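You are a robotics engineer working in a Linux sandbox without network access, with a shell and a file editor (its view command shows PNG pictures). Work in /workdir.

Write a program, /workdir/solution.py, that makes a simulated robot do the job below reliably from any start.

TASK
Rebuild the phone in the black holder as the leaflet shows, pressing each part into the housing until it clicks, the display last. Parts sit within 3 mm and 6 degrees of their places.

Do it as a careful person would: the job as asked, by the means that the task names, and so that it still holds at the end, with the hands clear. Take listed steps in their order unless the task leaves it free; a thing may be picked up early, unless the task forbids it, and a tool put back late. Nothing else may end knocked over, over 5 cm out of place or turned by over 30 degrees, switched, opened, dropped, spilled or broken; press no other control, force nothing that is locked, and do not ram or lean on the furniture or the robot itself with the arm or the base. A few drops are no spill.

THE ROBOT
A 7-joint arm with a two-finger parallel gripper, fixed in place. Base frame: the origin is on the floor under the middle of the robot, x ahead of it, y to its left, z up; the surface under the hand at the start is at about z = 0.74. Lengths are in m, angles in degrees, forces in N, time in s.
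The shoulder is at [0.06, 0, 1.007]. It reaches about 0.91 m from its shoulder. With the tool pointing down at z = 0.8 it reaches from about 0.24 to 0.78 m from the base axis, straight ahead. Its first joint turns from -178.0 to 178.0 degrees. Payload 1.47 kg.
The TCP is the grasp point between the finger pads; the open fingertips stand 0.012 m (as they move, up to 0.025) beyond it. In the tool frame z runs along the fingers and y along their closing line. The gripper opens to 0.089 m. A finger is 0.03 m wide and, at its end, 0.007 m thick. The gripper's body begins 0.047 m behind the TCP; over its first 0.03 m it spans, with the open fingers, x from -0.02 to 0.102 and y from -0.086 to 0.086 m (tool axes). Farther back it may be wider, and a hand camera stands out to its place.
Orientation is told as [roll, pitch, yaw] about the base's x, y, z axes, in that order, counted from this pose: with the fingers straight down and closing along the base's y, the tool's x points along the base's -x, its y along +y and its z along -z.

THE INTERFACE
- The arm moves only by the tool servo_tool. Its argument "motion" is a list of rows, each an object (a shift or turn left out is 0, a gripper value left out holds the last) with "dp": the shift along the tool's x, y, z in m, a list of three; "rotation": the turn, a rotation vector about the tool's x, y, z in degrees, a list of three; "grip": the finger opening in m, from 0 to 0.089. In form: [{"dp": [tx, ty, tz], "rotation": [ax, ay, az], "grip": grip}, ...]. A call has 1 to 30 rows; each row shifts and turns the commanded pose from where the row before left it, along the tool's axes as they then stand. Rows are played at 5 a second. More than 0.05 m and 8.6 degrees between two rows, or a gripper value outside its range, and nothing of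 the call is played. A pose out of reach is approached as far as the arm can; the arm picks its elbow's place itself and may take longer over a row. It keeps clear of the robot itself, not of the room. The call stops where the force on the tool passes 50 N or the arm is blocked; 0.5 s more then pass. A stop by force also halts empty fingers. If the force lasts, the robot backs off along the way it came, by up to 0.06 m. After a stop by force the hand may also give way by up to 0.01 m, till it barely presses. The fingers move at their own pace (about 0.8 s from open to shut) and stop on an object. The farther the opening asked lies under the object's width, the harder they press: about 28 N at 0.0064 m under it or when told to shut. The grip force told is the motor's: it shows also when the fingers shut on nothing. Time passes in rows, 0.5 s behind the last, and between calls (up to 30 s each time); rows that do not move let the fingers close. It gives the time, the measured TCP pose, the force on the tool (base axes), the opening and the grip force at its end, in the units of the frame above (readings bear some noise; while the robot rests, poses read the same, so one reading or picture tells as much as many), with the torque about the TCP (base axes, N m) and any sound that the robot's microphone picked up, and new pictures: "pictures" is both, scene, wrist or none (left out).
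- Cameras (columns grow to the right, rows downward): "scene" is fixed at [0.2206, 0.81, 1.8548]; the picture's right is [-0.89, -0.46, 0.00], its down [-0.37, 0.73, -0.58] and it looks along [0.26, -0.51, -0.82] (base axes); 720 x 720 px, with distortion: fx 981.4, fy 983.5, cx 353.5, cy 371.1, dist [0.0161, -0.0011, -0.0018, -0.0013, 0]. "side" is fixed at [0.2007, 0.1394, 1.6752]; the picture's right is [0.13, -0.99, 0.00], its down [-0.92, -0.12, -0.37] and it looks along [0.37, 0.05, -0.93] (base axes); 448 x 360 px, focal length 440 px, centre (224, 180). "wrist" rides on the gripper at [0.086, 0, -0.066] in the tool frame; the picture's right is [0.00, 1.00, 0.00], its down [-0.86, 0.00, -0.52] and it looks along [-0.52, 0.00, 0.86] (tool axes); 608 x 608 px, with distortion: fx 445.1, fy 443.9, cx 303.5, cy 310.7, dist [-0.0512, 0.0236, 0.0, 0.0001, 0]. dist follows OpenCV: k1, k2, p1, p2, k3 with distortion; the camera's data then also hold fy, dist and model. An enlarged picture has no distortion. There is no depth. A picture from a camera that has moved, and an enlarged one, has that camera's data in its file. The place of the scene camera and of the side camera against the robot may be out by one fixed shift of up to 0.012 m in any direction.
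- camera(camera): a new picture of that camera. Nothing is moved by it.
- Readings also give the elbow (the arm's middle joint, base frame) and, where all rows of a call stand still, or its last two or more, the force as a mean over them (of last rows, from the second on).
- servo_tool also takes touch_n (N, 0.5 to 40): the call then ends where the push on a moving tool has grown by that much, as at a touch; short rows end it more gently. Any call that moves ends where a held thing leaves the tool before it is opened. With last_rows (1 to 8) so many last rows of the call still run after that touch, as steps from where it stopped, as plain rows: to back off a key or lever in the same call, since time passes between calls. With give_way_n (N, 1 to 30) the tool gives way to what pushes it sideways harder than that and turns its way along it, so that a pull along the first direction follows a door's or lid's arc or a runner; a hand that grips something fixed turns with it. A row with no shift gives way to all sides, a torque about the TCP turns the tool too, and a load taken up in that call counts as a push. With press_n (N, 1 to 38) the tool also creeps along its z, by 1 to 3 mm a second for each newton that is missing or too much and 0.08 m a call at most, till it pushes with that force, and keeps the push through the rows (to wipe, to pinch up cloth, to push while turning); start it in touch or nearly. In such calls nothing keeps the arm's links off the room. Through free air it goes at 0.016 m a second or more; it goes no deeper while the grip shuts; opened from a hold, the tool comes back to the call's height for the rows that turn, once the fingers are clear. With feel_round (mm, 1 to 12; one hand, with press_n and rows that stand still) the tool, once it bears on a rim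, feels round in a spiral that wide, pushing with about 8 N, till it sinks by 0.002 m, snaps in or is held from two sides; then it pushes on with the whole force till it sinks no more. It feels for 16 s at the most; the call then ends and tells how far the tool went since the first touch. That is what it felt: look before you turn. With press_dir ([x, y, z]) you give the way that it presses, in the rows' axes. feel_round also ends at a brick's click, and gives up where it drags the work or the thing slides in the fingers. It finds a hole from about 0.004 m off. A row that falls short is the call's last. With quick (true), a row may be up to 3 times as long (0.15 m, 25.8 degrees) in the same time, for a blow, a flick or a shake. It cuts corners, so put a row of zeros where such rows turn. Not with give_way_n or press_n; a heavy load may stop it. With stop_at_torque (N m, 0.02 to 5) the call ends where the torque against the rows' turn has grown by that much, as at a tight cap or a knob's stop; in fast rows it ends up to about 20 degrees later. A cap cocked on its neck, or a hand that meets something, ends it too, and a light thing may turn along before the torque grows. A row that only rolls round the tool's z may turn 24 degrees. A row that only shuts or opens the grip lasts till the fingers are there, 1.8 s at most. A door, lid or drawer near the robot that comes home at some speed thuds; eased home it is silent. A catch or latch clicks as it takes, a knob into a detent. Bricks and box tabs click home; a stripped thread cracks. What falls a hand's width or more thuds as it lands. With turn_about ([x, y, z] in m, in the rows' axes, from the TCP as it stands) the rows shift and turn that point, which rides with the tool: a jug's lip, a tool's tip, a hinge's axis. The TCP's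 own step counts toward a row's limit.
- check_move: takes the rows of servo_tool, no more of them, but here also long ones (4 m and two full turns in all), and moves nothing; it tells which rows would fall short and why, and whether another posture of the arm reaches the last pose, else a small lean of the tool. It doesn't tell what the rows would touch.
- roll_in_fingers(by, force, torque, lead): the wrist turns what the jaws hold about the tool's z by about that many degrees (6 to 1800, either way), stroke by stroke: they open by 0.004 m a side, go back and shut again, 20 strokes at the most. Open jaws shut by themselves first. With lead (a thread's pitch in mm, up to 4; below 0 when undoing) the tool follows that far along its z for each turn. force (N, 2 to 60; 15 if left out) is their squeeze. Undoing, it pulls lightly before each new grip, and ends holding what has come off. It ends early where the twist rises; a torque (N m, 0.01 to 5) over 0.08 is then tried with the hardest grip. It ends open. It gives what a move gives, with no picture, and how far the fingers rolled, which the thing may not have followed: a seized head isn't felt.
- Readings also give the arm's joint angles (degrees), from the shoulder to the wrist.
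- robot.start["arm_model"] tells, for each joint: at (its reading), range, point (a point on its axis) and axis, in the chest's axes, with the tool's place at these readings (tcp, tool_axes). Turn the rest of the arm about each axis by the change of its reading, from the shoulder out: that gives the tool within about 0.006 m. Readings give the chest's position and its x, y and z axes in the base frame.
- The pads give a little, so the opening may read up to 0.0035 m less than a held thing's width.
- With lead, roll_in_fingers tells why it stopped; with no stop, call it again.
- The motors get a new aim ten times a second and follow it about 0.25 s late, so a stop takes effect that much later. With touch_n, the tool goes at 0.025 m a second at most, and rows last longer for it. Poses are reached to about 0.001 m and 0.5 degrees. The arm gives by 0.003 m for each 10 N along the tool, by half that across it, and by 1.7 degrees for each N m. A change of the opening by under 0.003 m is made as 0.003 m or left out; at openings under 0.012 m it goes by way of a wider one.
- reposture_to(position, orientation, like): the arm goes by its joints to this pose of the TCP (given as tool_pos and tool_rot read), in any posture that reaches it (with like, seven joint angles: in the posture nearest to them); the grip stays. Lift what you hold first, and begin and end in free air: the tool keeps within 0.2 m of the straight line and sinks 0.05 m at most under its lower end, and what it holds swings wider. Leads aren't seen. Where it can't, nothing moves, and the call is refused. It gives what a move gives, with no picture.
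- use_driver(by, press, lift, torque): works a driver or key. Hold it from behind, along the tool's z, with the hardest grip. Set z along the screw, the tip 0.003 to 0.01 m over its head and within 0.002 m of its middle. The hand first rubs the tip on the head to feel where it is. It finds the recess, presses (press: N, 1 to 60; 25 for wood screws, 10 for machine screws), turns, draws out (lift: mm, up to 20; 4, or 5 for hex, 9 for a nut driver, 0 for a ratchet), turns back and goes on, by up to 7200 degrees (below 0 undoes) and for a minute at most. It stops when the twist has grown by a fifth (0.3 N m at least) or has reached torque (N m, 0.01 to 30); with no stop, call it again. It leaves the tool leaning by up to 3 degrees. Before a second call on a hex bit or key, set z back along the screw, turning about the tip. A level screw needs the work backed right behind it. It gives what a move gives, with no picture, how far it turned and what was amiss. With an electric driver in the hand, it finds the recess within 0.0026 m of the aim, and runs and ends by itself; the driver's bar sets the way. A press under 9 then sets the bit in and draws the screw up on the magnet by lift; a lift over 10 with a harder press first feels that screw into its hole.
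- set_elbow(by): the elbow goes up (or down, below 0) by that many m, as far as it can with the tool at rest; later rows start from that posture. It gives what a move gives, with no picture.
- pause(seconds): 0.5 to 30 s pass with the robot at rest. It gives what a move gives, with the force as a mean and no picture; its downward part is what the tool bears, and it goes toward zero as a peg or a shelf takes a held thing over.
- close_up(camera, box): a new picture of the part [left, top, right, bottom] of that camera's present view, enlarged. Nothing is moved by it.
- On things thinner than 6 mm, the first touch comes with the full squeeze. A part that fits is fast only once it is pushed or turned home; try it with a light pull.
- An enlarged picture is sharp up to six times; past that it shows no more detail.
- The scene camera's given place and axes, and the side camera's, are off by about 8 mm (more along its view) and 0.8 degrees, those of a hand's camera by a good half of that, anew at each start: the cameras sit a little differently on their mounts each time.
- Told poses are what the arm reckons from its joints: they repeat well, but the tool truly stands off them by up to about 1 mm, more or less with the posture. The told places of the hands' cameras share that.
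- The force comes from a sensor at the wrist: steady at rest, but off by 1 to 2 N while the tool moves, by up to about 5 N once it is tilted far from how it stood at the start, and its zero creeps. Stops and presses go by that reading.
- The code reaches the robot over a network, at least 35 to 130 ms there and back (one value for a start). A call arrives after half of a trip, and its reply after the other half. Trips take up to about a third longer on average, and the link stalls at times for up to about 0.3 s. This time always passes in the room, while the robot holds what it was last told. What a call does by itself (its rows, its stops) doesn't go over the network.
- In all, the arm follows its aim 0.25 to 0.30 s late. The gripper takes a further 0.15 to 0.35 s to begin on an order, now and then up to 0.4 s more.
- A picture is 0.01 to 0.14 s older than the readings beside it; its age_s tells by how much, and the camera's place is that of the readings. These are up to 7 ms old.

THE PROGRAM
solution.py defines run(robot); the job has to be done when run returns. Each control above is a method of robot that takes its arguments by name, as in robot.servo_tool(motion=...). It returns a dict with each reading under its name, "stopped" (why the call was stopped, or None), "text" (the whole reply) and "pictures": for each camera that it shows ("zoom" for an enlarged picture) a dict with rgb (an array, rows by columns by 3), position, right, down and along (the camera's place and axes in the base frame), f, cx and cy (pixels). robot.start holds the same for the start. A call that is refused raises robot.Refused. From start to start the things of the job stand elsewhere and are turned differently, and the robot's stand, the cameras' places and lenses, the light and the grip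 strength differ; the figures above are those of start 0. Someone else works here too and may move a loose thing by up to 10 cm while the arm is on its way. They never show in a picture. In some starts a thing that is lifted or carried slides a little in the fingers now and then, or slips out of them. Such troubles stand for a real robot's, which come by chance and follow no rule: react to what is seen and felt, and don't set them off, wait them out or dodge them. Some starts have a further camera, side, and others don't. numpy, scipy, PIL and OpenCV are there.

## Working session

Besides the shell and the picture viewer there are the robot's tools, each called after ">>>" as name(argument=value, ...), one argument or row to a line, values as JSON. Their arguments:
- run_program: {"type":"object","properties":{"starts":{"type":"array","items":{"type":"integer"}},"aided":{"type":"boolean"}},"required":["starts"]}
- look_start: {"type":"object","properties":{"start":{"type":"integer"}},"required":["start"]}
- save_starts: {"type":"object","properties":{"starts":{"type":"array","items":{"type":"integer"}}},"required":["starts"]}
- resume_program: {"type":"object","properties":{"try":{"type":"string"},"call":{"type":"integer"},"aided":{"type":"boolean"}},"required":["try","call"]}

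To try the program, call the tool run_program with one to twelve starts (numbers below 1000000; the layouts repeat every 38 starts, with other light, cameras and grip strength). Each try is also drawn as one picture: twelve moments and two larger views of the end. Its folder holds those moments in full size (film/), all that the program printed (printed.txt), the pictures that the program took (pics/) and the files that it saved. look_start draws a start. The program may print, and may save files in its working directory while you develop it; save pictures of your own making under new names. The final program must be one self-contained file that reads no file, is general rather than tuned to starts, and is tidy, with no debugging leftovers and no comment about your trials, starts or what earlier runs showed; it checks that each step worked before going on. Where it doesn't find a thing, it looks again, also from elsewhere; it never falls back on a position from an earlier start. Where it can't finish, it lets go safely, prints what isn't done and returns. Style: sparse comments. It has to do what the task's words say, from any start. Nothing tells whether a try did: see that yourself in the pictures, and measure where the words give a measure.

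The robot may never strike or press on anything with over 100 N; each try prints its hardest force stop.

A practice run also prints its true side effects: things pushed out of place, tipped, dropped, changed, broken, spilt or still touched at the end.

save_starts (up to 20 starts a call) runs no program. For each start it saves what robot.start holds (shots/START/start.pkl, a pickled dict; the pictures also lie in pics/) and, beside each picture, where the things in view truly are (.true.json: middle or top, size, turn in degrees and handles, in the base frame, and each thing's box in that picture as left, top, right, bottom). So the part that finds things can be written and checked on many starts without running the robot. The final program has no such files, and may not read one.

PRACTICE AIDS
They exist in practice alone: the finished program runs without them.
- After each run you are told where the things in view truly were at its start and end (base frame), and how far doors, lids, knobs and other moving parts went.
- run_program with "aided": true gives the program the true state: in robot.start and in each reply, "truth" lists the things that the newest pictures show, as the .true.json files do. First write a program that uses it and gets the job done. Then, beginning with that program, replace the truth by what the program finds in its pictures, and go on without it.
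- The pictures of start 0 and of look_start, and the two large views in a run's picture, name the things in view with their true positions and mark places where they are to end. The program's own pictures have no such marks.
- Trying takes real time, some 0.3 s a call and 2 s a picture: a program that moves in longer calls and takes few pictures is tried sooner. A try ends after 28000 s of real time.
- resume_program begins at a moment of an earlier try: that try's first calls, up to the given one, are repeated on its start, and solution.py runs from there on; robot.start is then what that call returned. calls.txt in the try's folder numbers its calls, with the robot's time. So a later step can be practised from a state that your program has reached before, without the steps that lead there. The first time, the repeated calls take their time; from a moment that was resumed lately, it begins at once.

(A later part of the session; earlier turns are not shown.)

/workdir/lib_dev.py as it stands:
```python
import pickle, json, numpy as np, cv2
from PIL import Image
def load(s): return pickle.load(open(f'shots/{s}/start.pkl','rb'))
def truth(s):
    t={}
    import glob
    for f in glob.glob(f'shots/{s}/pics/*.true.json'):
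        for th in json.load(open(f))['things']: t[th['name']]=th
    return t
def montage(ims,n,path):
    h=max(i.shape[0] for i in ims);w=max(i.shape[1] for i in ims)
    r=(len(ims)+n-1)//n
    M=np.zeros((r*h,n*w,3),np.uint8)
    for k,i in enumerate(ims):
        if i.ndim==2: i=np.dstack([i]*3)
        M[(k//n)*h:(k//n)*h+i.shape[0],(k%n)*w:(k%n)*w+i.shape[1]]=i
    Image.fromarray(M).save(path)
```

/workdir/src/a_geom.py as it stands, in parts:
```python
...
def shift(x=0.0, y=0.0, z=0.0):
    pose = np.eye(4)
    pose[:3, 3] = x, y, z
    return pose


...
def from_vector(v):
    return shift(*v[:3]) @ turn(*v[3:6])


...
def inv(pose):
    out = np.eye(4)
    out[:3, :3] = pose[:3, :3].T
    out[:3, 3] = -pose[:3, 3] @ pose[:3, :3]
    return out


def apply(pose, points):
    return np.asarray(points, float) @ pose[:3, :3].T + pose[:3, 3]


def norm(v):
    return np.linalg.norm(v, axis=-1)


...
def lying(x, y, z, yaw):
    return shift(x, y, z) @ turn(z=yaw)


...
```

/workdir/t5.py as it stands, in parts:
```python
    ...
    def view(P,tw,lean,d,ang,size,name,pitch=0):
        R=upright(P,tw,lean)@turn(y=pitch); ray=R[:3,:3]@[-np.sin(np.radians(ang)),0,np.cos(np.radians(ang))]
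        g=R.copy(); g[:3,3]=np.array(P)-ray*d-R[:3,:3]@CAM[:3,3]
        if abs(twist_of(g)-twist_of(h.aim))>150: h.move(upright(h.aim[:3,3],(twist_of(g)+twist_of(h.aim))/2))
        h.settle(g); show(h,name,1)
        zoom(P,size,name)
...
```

View /workdir/m.png

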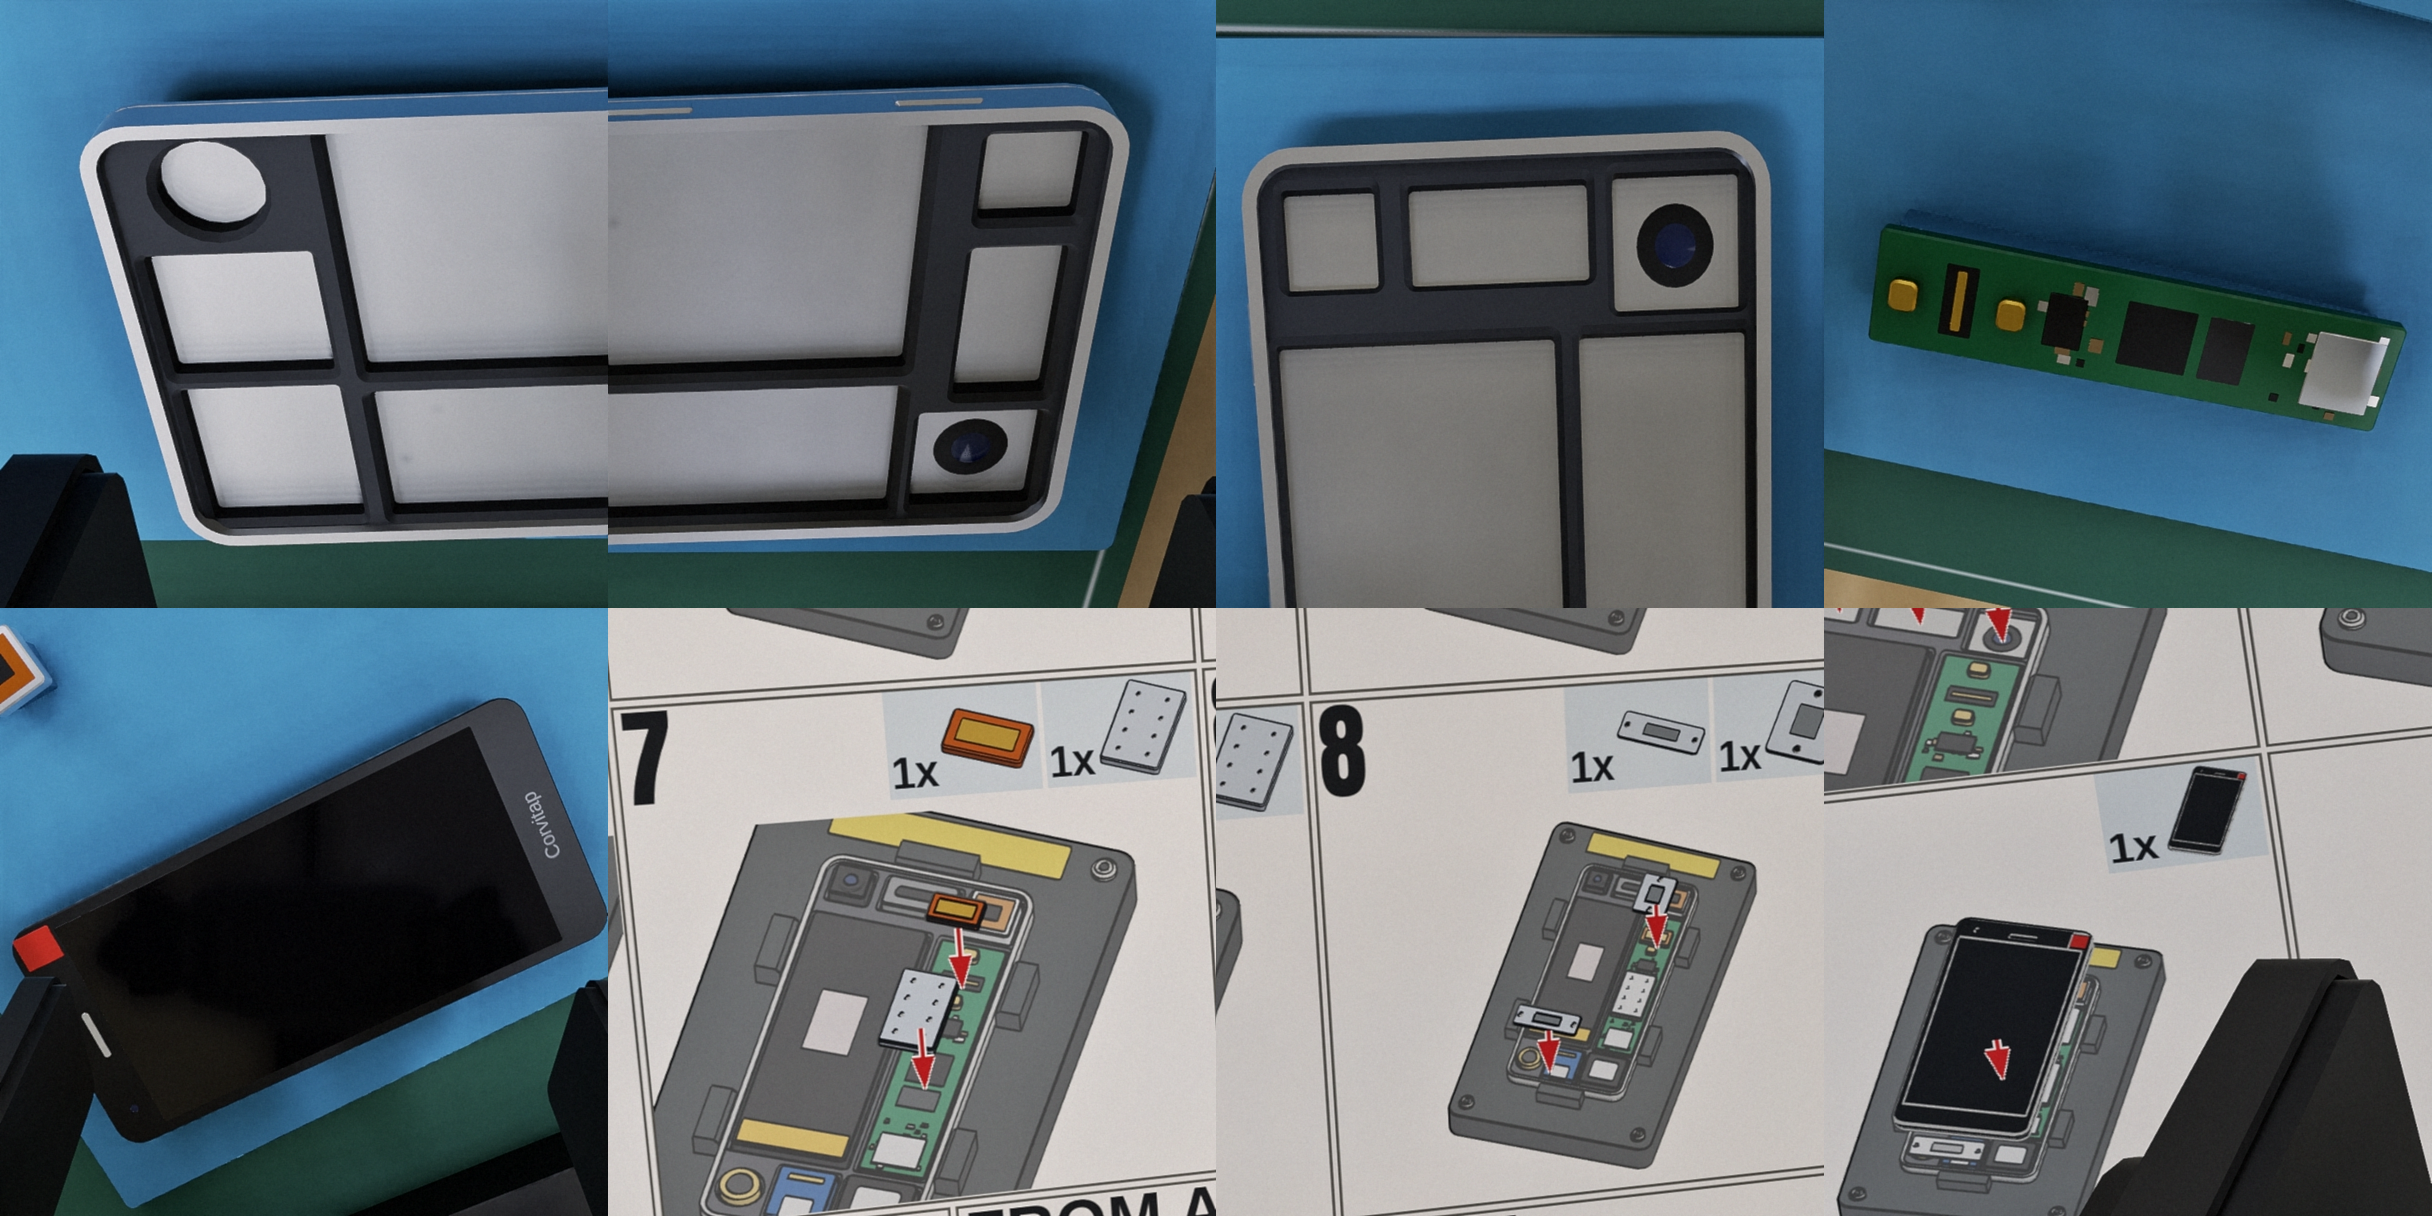

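```bash
cd /workdir; cat > src/b_parts.py <<'E'
# ---------------------------------------------------------------- the parts

COLOURS = {
    "black": (30, 30, 32), "grey": (95, 95, 105), "silver": (160, 160, 162), "gold": (190, 150, 35),
    "orange": (175, 85, 15), "green": (15, 85, 40), "navy": (25, 55, 135), "red": (190, 35, 30),
}

# A rounded rectangle on a part's top at height z; a pocket also has the height of its rim.
Mark = namedtuple("Mark", "colour x y w h r z rim", defaults=(None,))


def outline(x, y, w, h, r, step):
    """Points and outward normals along a rounded rectangle."""
    points, normals = [], []
    for k in range(4):
        n = np.array([np.cos(k * np.pi / 2), np.sin(k * np.pi / 2)]).round()
        t = np.array([-n[1], n[0]])
        out, half = abs(n) @ [w / 2, h / 2], abs(t) @ [w / 2, h / 2] - r
        count = int(round(2 * half / step))
        for s in (np.arange(count) + 0.5) / max(count, 1) * 2 - 1:
            points.append(n * out + t * half * s)
            normals.append(n)
        count = int(round(r * np.pi / 2 / step))
        for a in (np.arange(count) + 0.5) / max(count, 1) * np.pi / 2:
            normals.append(n * np.cos(a) + t * np.sin(a))
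            points.append(n * (out - r) + t * half + r * normals[-1])
    return np.array(points) + [x, y], np.array(normals)


def outside_by(points, x, y, w, h, r):
    """Signed distance of points from a rounded rectangle."""
    q = abs(points[..., :2] - [x, y]) - [w / 2 - r, h / 2 - r]
    return norm(np.maximum(q, 0)) + np.minimum(q.max(-1), 0) - r


class Part:
    """A part's look. Its frame lies in the middle of its underside, y toward the phone's camera end."""

    def __init__(self, name, size, colour, marks, period=360, use_outline=False):
        self.name, self.colour, self.period = name, colour, period
        self.w, self.h, self.thick, self.r = size
        self.marks = [Mark(*m) for m in marks]
        self.radius = np.hypot(self.w, self.h) / 2
        self.big = self.radius > 30
        rows = []
        for i, m in enumerate(self.marks):
            points, normals = outline(*m[1:6], min((m.w + m.h) / 14, 2.0))
            under = [u.colour for u in self.marks[:i] if outside_by(np.array(m[1:3]), *u[1:6]) < 0]
            contrast = np.subtract(COLOURS[(under or [colour])[-1]], COLOURS[m.colour])
            rows += [[*p, *n, m.rim or m.z, m.z, *contrast / norm(contrast), i] for p, n in zip(points, normals)
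                     if outside_by(p, 0, 0, self.w, self.h, self.r) < -0.5]
        if use_outline:
            points, normals = outline(0, 0, self.w, self.h, self.r, min((self.w + self.h) / 30, 3.0))
            rows += [[*p, *n, 0.4, self.thick - 0.4, 0, 0, 0, -1] for p, n in zip(points, normals)]
        # x, y, normal, height seen from outside and from inside, colour step going out, mark number
        self.edges = np.array(rows)

    def __repr__(self):
        return self.name


HOLDER = Part("holder", (104, 176, 12, 7), "black", [
    ("gold", 0, 79, 68, 12, 1, 12),
    *[("silver", x, y, 7.6, 7.6, 3.8, 12.3) for x in (-44, 44) for y in (-80, 80)],
    *[("black", x, y, 2.6, 2.6, 1.3, 14.2) for x in (-44, 44) for y in (-80, 80)]], use_outline=True)
HOUSING = Part("housing", (60, 128, 5.4, 7), "black", [
    ("silver", -10.8, 1, 32.8, 82.8, 0.6, 1, 3), ("silver", 17.3, 1, 19.8, 82.8, 0.6, 1, 3),
    ("silver", -20, 54, 10.8, 10.8, 0.6, 1, 3), ("silver", -0.5, 54, 20.8, 10.8, 0.6, 1, 3),
    ("silver", 20, 52, 14.8, 14.8, 0.6, 1, 3), ("silver", -21, -53, 11.8, 11.8, 5.9, 1, 3),
    ("silver", -4, -53, 16.8, 18.8, 0.6, 1, 3), ("silver", 17, -53, 20.8, 18.8, 0.6, 1, 3),
    ("black", 20, 52, 8.8, 8.8, 4.4, 1.1)])
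BOARD = Part("main board", (19, 82, 2.4, 1), "green", [
    ("silver", 0, -33.5, 13, 11, 0.4, 2.5), ("black", 0, -14, 11, 7, 0.3, 2.5), ("black", 0, -3, 11, 11, 0.3, 2.5),
    ("black", 0, 12, 9, 6, 0.3, 2.5), ("black", 0, 28.5, 12, 5, 0.3, 2.5), ("gold", 0, 28.5, 10, 1.6, 0.3, 2.5),
    ("gold", 0, 20, 5, 4, 1.4, 4.7), ("gold", 0, 37, 5, 4, 1.4, 4.7)], use_outline=True)
BATTERY = Part("battery", (32, 82, 4.6, 1.5), "black", [
    ("gold", 0, -36, 30, 8, 0.4, 4.7), ("silver", 0, 5, 13, 21, 0.4, 4.7)], use_outline=True)
SELFIE = Part("selfie camera", (10, 10, 4.6, 1), "black", [("navy", 0, 0, 3.8, 3.8, 1.9, 4.8)], 90, use_outline=True)
EARPIECE = Part("earpiece", (20, 10, 4.6, 1.5), "grey", [("black", 0, 0, 14, 3.5, 1.7, 4.7)], 180)
CAMERA = Part("main camera", (14, 14, 4.8, 1.5), "silver", [
    ("orange", 0, 0, 11, 11, 0.3, 4.9), ("black", 0, 0, 5, 5, 0.3, 4.9)], 90)
MOTOR = Part("vibration motor", (11, 11, 4.2, 5.5), "gold", [("black", 0, 0, 7.2, 7.2, 3.6, 4.3)], 0)
CHARGER = Part("charging module", (16, 18, 4.2, 1), "navy", [
    ("gold", 0, 5.5, 10, 2, 0.3, 4.3), ("silver", 0, -5.2, 8.4, 7.6, 0.8, 4.3)])
SPEAKER = Part("loudspeaker", (20, 18, 4.6, 1.8), "black", [("silver", 0, 0, 13, 11, 1.8, 4.7)], 180)
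LINK = Part("display link", (15, 9, 2.2, 0.8), "orange", [("gold", 0, 0, 11, 5, 0.3, 2.3)], 180)
SHIELD = Part("shield can", (16, 26, 2.6, 1), "silver", [
    ("black", x, y, 1.2, 1.2, 0.6, 2.7) for x in (-4, 4) for y in (-9, -3, 3, 9)], 180)
BRACKET = Part("motor bracket", (32, 12, 1.2, 1.6), "silver", [
    ("black", x, 0, 2.2, 2.2, 1.1, 1.3) for x in (-13.5, 13.5)], 180)
COVER = Part("link cover", (17, 23, 1.2, 1.6), "silver", [("black", 0, y, 2.2, 2.2, 1.1, 1.3) for y in (-9, 9)], 180)
DISPLAY = Part("display", (60, 128, 4.6, 7), "black", [
    ("red", 25, 58, 8, 9, 0.4, 4.7), ("silver", 0, 56.5, 12, 1.8, 0.9, 4.7)], use_outline=True)


E
cat > src/c_view.py <<'E'
# ---------------------------------------------------------------- pictures

class View:
    """A picture with its camera; mount corrects the told place of the camera."""

    def __init__(self, picture, mount=np.eye(4)):
        self.rgb = np.ascontiguousarray(picture["rgb"], np.float32)
        self.told = shift(*np.multiply(picture["position"], 1000.0))
        axes = np.array([picture["right"], picture["down"], picture["along"]], float).T
        self.told[:3, :3] = Rotation.from_matrix(axes).as_matrix()
        self.pose = self.told @ mount
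        self.f = np.array([picture["f"], picture.get("fy", picture["f"])], float)
        self.centre = np.array([picture["cx"], picture["cy"]]) - 0.5
        self.dist = picture.get("dist")
        self.clear = np.ones(self.rgb.shape[:2], np.uint8)
        self.blurred = {}

    def project(self, points):
        c = apply(inv(self.pose), points)
        xy = np.clip(c[..., :2] / np.maximum(c[..., 2:], 1.0), -2, 2)
        if self.dist is not None:
            k1, k2, p1, p2, k3 = self.dist
            x, y = xy[..., 0], xy[..., 1]
            r2 = x * x + y * y
            g = 1 + r2 * (k1 + r2 * (k2 + r2 * k3))
            xy = np.stack([x * g + 2 * p1 * x * y + p2 * (r2 + 2 * x * x), y * g + p1 * (r2 + 2 * y * y) + 2 * p2 * x * y], -1)
        return xy * self.f + self.centre

    def scale_at(self, points):
        """Pixels to the mm."""
        return self.f[0] / np.maximum(apply(inv(self.pose), points)[..., 2], 1.0)

    def hide(self, corners):
        cv2.fillConvexPoly(self.clear, cv2.convexHull(self.project(corners).round().astype(np.int32)), 0)

    def sample(self, uv, blur):
        """Colours at a 2-D array of picture points, and whether they can be seen."""
        blur = max(round(blur * 2) / 2, 0.5)
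        if blur not in self.blurred:
            self.blurred[blur] = cv2.GaussianBlur(self.rgb, (0, 0), blur)
        uv = uv.astype(np.float32)
        return (cv2.remap(self.blurred[blur], uv, None, cv2.INTER_LINEAR, borderMode=cv2.BORDER_REPLICATE),
                cv2.remap(self.clear, uv, None, cv2.INTER_NEAREST) > 0)


Edges = namedtuple("Edges", "view index points found across seen")


def find_edges(view, part, pose, reach):
    """Looks for each of the part's edges within reach of where this pose puts it."""
    e = part.edges
    eye = apply(inv(pose), view.pose[:3, 3])
    points = np.c_[e[:, :2], np.where(((eye[:2] - e[:, :2]) * e[:, 2:4]).sum(1) > 0, e[:, 4], e[:, 5])]
    normals = np.c_[e[:, 2:4], np.zeros(len(e))]
    uv = view.project(apply(pose, points))
    along = view.project(apply(pose, points + 0.1 * np.cross([0, 0, 1], normals))) - uv
    along /= np.maximum(norm(along), 1e-9)[:, None]
    across = along[:, ::-1] * [-1, 1]
    scale = view.scale_at(apply(pose, points))
    half = max(reach * np.median(scale), 3.0)
    offsets = np.linspace(-half, half, 21)
    step = offsets[1] - offsets[0]
    line = uv[:, None] + offsets[:, None] * across[:, None]
    colours, clear = zip(*[view.sample(line + k * max(step, 1.5) * along[:, None], min(max(0.7 * step, 1.0), 3.0)) for k in (-1, 0, 1)])
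    slope = np.gradient(np.mean(colours, 0), axis=1) / min(step, 1.4)
    strength = np.where(e[:, 9:] < 0, norm(slope), (slope * e[:, None, 6:9]).sum(-1))
    rows = np.arange(len(e))
    best = np.argmax((strength * clear[1] * (1 - 0.5 * (offsets / half) ** 2))[:, 1:-1], 1) + 1
    before, peak, after = (strength[rows, best + k] for k in (-1, 0, 1))
    exact = offsets[best] + step * np.clip(0.5 * (after - before) / np.maximum(2 * peak - before - after, 1e-6), -1, 1)
    seen = clear[1][:, 6:15].all(1)
    good = seen & (peak > 2.5)
    found = uv + exact[:, None] * across
    return Edges(view, rows[good], points[good], found[good], (across / scale[:, None])[good], seen)


def misfit(edges, pose):
    return ((edges.view.project(apply(pose, edges.points)) - edges.found) * edges.across).sum(1)


Fit = namedtuple("Fit", "pose agreement visible edges")

# How far a pose may stray from the guess, in the part's axes: three shifts and three turns.
LEVEL = (9, 9, 0.001, 0.001, 0.001, 20)
RAISED = (9, 9, 9, 0.001, 0.001, 20)
FREE = (9, 9, 9, 20, 20, 20)


def fit_pose(views, part, guess, freedom=LEVEL, reach=1.2):
    """Fits the part's edges to the pictures; agreement is the share of the edges in sight that match."""
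    freedom = np.array(freedom, float)
    if part.period == 0:
        freedom[5] = 0.001
    x = np.zeros(6)
    grain = max(0.06, 0.7 / max(v.scale_at(guess[:3, 3]) for v in views))
    for reach in np.geomspace(reach, 0.35, 3 if reach < 2 else 5):
        edges = [find_edges(v, part, guess @ from_vector(x), reach) for v in views]

        def errors(at):
            return np.concatenate([misfit(e, guess @ from_vector(at)) for e in edges])

        r = errors(x)
        jac = np.stack([(errors(x + d) - r) / 0.01 for d in np.eye(6) * 0.01], 1)
        move = np.zeros(6)
        for spread in np.geomspace(max(reach / 2, grain), max(reach / 6, grain), 6):
            weight = 1 / (1 + ((r + jac @ move) / spread) ** 2) ** 2 / (3 * spread) ** 2
            move = -np.linalg.solve(jac.T * weight @ jac + np.diag(freedom ** -2), jac.T @ (weight * r) + x / freedom ** 2)
        x += move
    seen = sum(e.seen.sum() for e in edges)
    agreement = (abs(errors(x)) < 2 * grain).sum() / max(seen, 1)
    return Fit(guess @ from_vector(x), agreement, seen / len(part.edges) / len(views), edges)


def grid_on(plane, width, height, scale):
    """Points of a plane as the pixels of a picture from above."""
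    xs = (np.arange(2 * int(width * scale / 2) + 1) - int(width * scale / 2)) / scale
    ys = (np.arange(2 * int(height * scale / 2) + 1) - int(height * scale / 2)) / scale
    x, y = np.meshgrid(xs, -ys)
    return apply(plane, np.stack([x, y, 0 * x], -1))


def from_above(view, plane, width, height, scale):
    points = grid_on(plane, width, height, scale)
    return (*view.sample(view.project(points), 0.4 * view.scale_at(plane[:3, 3]) / scale), points)


E
cat > off.py <<'E'
import glob as _g
for _f in sorted(_g.glob('/workdir/src/*.py')): exec(compile(open(_f).read(),_f,'exec'))
from lib_dev import *
np.set_printoptions(precision=2,suppress=True,linewidth=200)
def L(run,n): return pickle.load(open(_g.glob(f'/workdir/runs/{run}*/{n}.pkl')[0],'rb'))
def draw(view,part,pose,im=None,k=1):
    im=cv2.resize((255*(view.rgb/255)**.75).astype(np.uint8),None,fx=k,fy=k) if im is None else im
    e=find_edges(view,part,pose,0.35); r=misfit(e,pose)
    for u,rr in zip(view.project(apply(pose,e.points)),r):
        cv2.circle(im,tuple(((u+.5)*k-.5).round().astype(int)),1,(0,255,0) if abs(rr)<0.15 else (255,0,0),-1)
    return im
E
cat > fit0.py <<'E'
from off import *
M=from_vector([-3.2,-.7,-7.9,-.72,.58,-.7])
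V=[View(L('008',f'holder{k}'),M) for k in range(11)]
im=[from_above(V[k],lying(608.6,-108.4,z,-89.5),120,190,6)[0].astype(np.uint8) for k,z in((1,754),(4,754),(8,754))]
montage([(255*(i/255)**.6).astype(np.uint8) for i in im],3,'m.png')
E
python3 fit0.py
```

```text
(no output)
```

View /workdir/m.png

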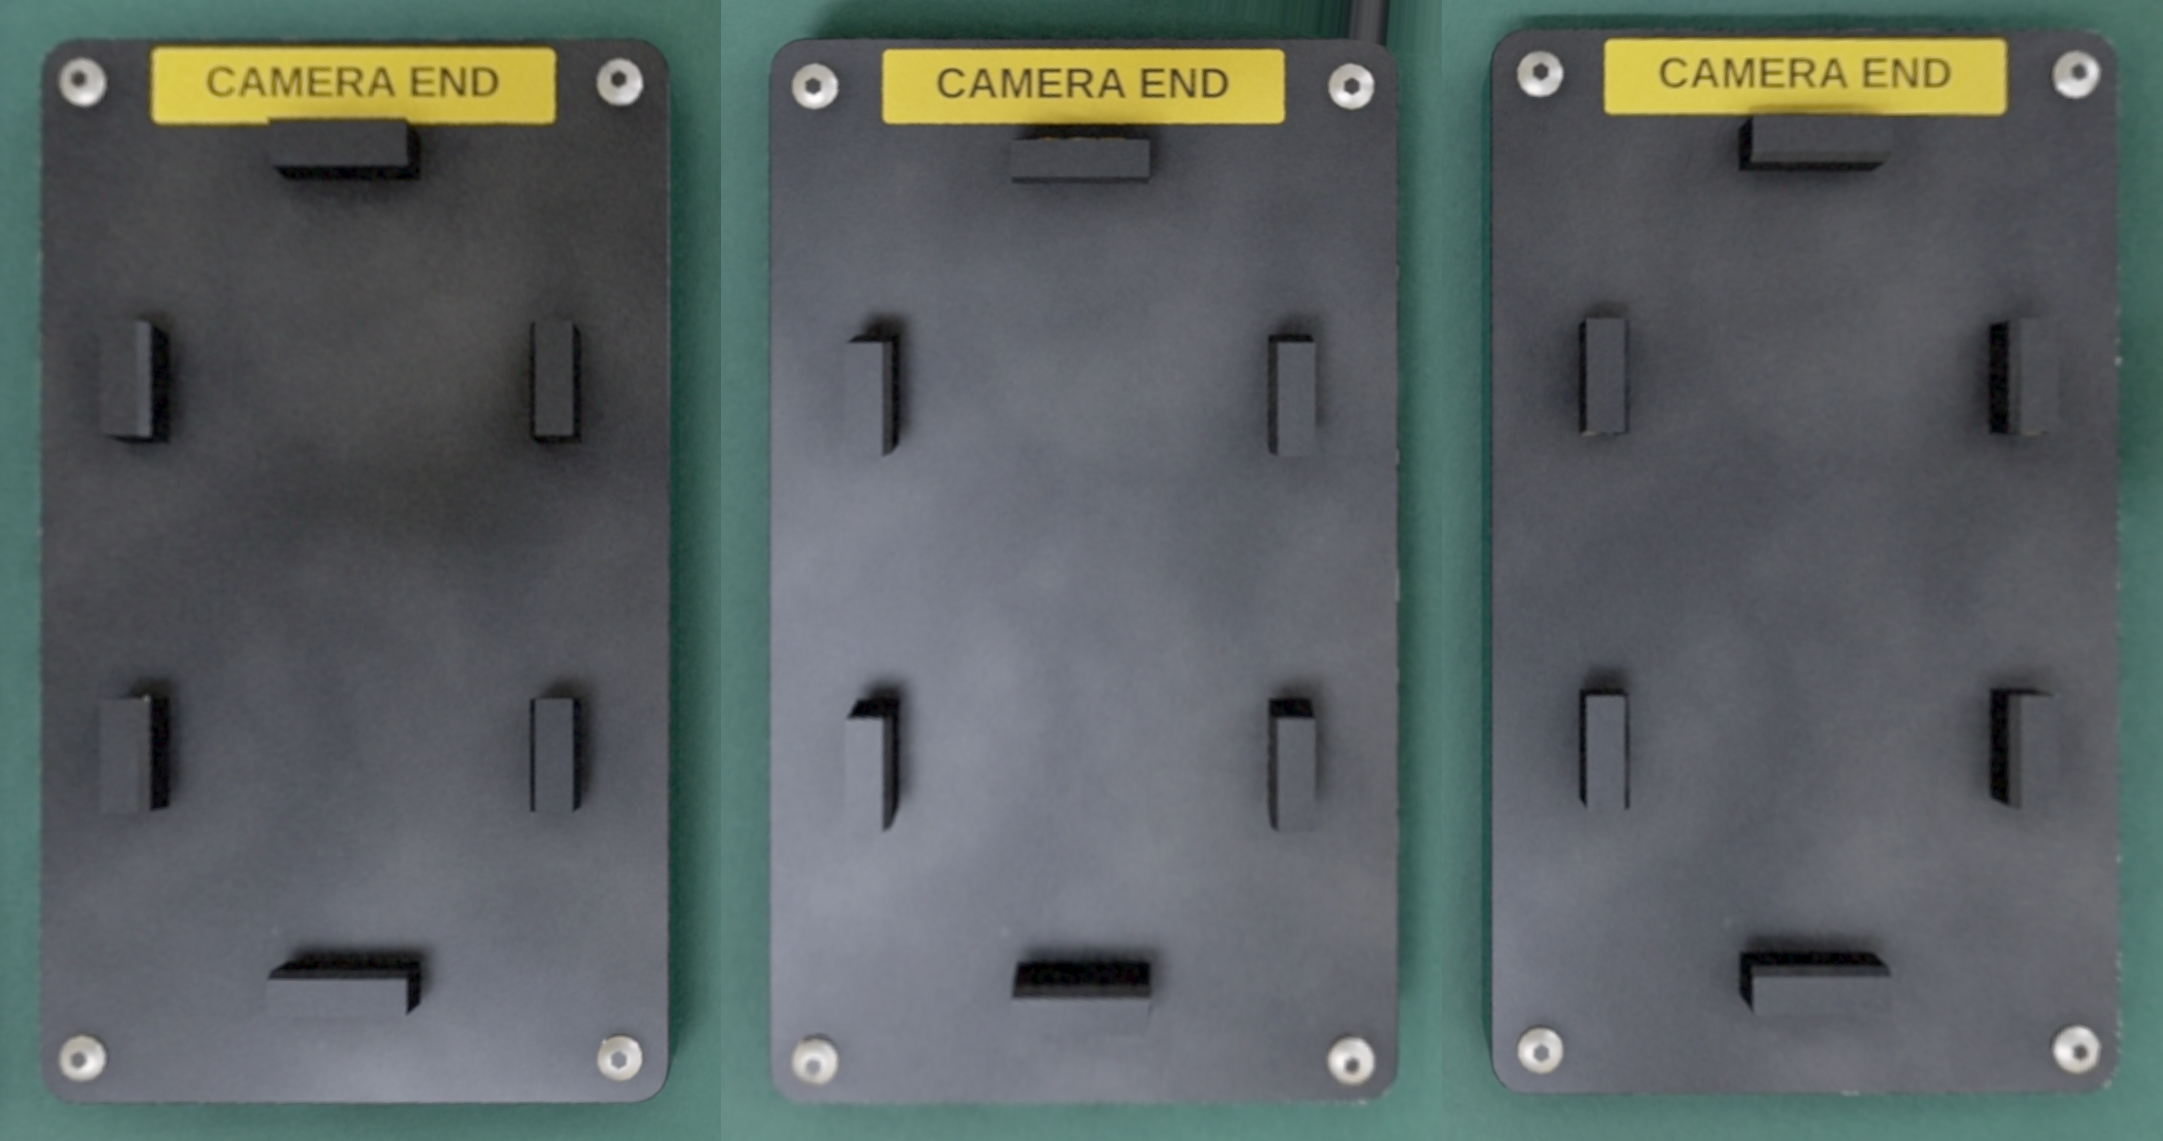

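```bash
cd /workdir && ls && wc -l src/*.py && cat src/a_geom.py src/b_parts.py
```

```text
an4.py
base0.py
cal0.py
cal1.py
dev.py
fit0.py
lib_dev.py
m.png
m2.png
off.py
pics
rect0.py
runs
shots
solution.py
src
start0
t1.py
t2.py
t3.py
t4.py
t5.py
   81 src/a_geom.py
   95 src/b_parts.py
  126 src/c_view.py
   93 src/d_hand.py
  395 total
"""Rebuilds the phone in its holder. Lengths are in mm, angles in degrees, poses are 4x4 matrices."""
import itertools
from collections import namedtuple

import cv2
import numpy as np
from scipy.optimize import least_squares
from scipy.spatial.transform import Rotation


class Trouble(Exception):
    """A step did not work."""


# ---------------------------------------------------------------- geometry

def shift(x=0.0, y=0.0, z=0.0):
    pose = np.eye(4)
    pose[:3, 3] = x, y, z
    return pose


def turn(x=0.0, y=0.0, z=0.0):
    pose = np.eye(4)
    pose[:3, :3] = cv2.Rodrigues(np.radians([x, y, z], dtype=float))[0]
    return pose


def from_vector(v):
    return shift(*v[:3]) @ turn(*v[3:6])


def to_vector(pose):
    return np.r_[pose[:3, 3], Rotation.from_matrix(pose[:3, :3]).as_rotvec(degrees=True)]


def inv(pose):
    out = np.eye(4)
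    out[:3, :3] = pose[:3, :3].T
    out[:3, 3] = -pose[:3, 3] @ pose[:3, :3]
    return out


def apply(pose, points):
    return np.asarray(points, float) @ pose[:3, :3].T + pose[:3, 3]


def norm(v):
    return np.linalg.norm(v, axis=-1)


def wrap(angle, period=360.0):
    return (angle + period / 2) % period - period / 2


def heading(v):
    return np.degrees(np.arctan2(v[1], v[0]))


def yaw_of(pose):
    return heading(pose[:2, 0])


def tilt_of(pose):
    return np.degrees(np.arccos(min(1.0, abs(pose[2, 2]))))


def lying(x, y, z, yaw):
    return shift(x, y, z) @ turn(z=yaw)


def gap(a, b):
    """Distance and angle between two poses."""
    v = to_vector(inv(a) @ b)
    return norm(v[:3]), norm(v[3:])


def lattice(*axes):
    return np.stack(np.meshgrid(*axes, indexing="ij"), -1).reshape(-1, len(axes)).astype(float)


# ---------------------------------------------------------------- the parts

COLOURS = {
    "black": (30, 30, 32), "grey": (95, 95, 105), "silver": (160, 160, 162), "gold": (190, 150, 35),
    "orange": (175, 85, 15), "green": (15, 85, 40), "navy": (25, 55, 135), "red": (190, 35, 30),
}

# A rounded rectangle on a part's top at height z; a pocket also has the height of its rim.
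Mark = namedtuple("Mark", "colour x y w h r z rim", defaults=(None,))


def outline(x, y, w, h, r, step):
    """Points and outward normals along a rounded rectangle."""
    points, normals = [], []
    for k in range(4):
        n = np.array([np.cos(k * np.pi / 2), np.sin(k * np.pi / 2)]).round()
        t = np.array([-n[1], n[0]])
        out, half = abs(n) @ [w / 2, h / 2], abs(t) @ [w / 2, h / 2] - r
        count = int(round(2 * half / step))
        for s in (np.arange(count) + 0.5) / max(count, 1) * 2 - 1:
            points.append(n * out + t * half * s)
            normals.append(n)
        count = int(round(r * np.pi / 2 / step))
        for a in (np.arange(count) + 0.5) / max(count, 1) * np.pi / 2:
            normals.append(n * np.cos(a) + t * np.sin(a))
            points.append(n * (out - r) + t * half + r * normals[-1])
    return np.array(points) + [x, y], np.array(normals)


def outside_by(points, x, y, w, h, r):
    """Signed distance of points from a rounded rectangle."""
    q = abs(points[..., :2] - [x, y]) - [w / 2 - r, h / 2 - r]
    return norm(np.maximum(q, 0)) + np.minimum(q.max(-1), 0) - r


class Part:
    """A part's look. Its frame lies in the middle of its underside, y toward the phone's camera end."""

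    def __init__(self, name, size, colour, marks, period=360, use_outline=False):
        self.name, self.colour, self.period = name, colour, period
        self.w, self.h, self.thick, self.r = size
        self.marks = [Mark(*m) for m in marks]
        self.radius = np.hypot(self.w, self.h) / 2
        self.big = self.radius > 30
        rows = []
        for i, m in enumerate(self.marks):
            points, normals = outline(*m[1:6], min((m.w + m.h) / 14, 2.0))
            under = [u.colour for u in self.marks[:i] if outside_by(np.array(m[1:3]), *u[1:6]) < 0]
            contrast = np.subtract(COLOURS[(under or [colour])[-1]], COLOURS[m.colour])
            rows += [[*p, *n, m.rim or m.z, m.z, *contrast / norm(contrast), i] for p, n in zip(points, normals)
                     if outside_by(p, 0, 0, self.w, self.h, self.r) < -0.5]
        if use_outline:
            points, normals = outline(0, 0, self.w, self.h, self.r, min((self.w + self.h) / 30, 3.0))
            rows += [[*p, *n, 0.4, self.thick - 0.4, 0, 0, 0, -1] for p, n in zip(points, normals)]
        # x, y, normal, height seen from outside and from inside, colour step going out, mark number
        self.edges = np.array(rows)

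    def __repr__(self):
        return self.name


HOLDER = Part("holder", (104, 176, 12, 7), "black", [
    ("gold", 0, 79, 68, 12, 1, 12),
    *[("silver", x, y, 7.6, 7.6, 3.8, 12.3) for x in (-44, 44) for y in (-80, 80)],
    *[("black", x, y, 2.6, 2.6, 1.3, 14.2) for x in (-44, 44) for y in (-80, 80)]], use_outline=True)
HOUSING = Part("housing", (60, 128, 5.4, 7), "black", [
    ("silver", -10.8, 1, 32.8, 82.8, 0.6, 1, 3), ("silver", 17.3, 1, 19.8, 82.8, 0.6, 1, 3),
    ("silver", -20, 54, 10.8, 10.8, 0.6, 1, 3), ("silver", -0.5, 54, 20.8, 10.8, 0.6, 1, 3),
    ("silver", 20, 52, 14.8, 14.8, 0.6, 1, 3), ("silver", -21, -53, 11.8, 11.8, 5.9, 1, 3),
    ("silver", -4, -53, 16.8, 18.8, 0.6, 1, 3), ("silver", 17, -53, 20.8, 18.8, 0.6, 1, 3),
    ("black", 20, 52, 8.8, 8.8, 4.4, 1.1)])
BOARD = Part("main board", (19, 82, 2.4, 1), "green", [
    ("silver", 0, -33.5, 13, 11, 0.4, 2.5), ("black", 0, -14, 11, 7, 0.3, 2.5), ("black", 0, -3, 11, 11, 0.3, 2.5),
    ("black", 0, 12, 9, 6, 0.3, 2.5), ("black", 0, 28.5, 12, 5, 0.3, 2.5), ("gold", 0, 28.5, 10, 1.6, 0.3, 2.5),
    ("gold", 0, 20, 5, 4, 1.4, 4.7), ("gold", 0, 37, 5, 4, 1.4, 4.7)], use_outline=True)
BATTERY = Part("battery", (32, 82, 4.6, 1.5), "black", [
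    ("gold", 0, -36, 30, 8, 0.4, 4.7), ("silver", 0, 5, 13, 21, 0.4, 4.7)], use_outline=True)
SELFIE = Part("selfie camera", (10, 10, 4.6, 1), "black", [("navy", 0, 0, 3.8, 3.8, 1.9, 4.8)], 90, use_outline=True)
EARPIECE = Part("earpiece", (20, 10, 4.6, 1.5), "grey", [("black", 0, 0, 14, 3.5, 1.7, 4.7)], 180)
CAMERA = Part("main camera", (14, 14, 4.8, 1.5), "silver", [
    ("orange", 0, 0, 11, 11, 0.3, 4.9), ("black", 0, 0, 5, 5, 0.3, 4.9)], 90)
MOTOR = Part("vibration motor", (11, 11, 4.2, 5.5), "gold", [("black", 0, 0, 7.2, 7.2, 3.6, 4.3)], 0)
CHARGER = Part("charging module", (16, 18, 4.2, 1), "navy", [
    ("gold", 0, 5.5, 10, 2, 0.3, 4.3), ("silver", 0, -5.2, 8.4, 7.6, 0.8, 4.3)])
SPEAKER = Part("loudspeaker", (20, 18, 4.6, 1.8), "black", [("silver", 0, 0, 13, 11, 1.8, 4.7)], 180)
LINK = Part("display link", (15, 9, 2.2, 0.8), "orange", [("gold", 0, 0, 11, 5, 0.3, 2.3)], 180)
SHIELD = Part("shield can", (16, 26, 2.6, 1), "silver", [
    ("black", x, y, 1.2, 1.2, 0.6, 2.7) for x in (-4, 4) for y in (-9, -3, 3, 9)], 180)
BRACKET = Part("motor bracket", (32, 12, 1.2, 1.6), "silver", [
    ("black", x, 0, 2.2, 2.2, 1.1, 1.3) for x in (-13.5, 13.5)], 180)
COVER = Part("link cover", (17, 23, 1.2, 1.6), "silver", [("black", 0, y, 2.2, 2.2, 1.1, 1.3) for y in (-9, 9)], 180)
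DISPLAY = Part("display", (60, 128, 4.6, 7), "black", [
    ("red", 25, 58, 8, 9, 0.4, 4.7), ("silver", 0, 56.5, 12, 1.8, 0.9, 4.7)], use_outline=True)
```

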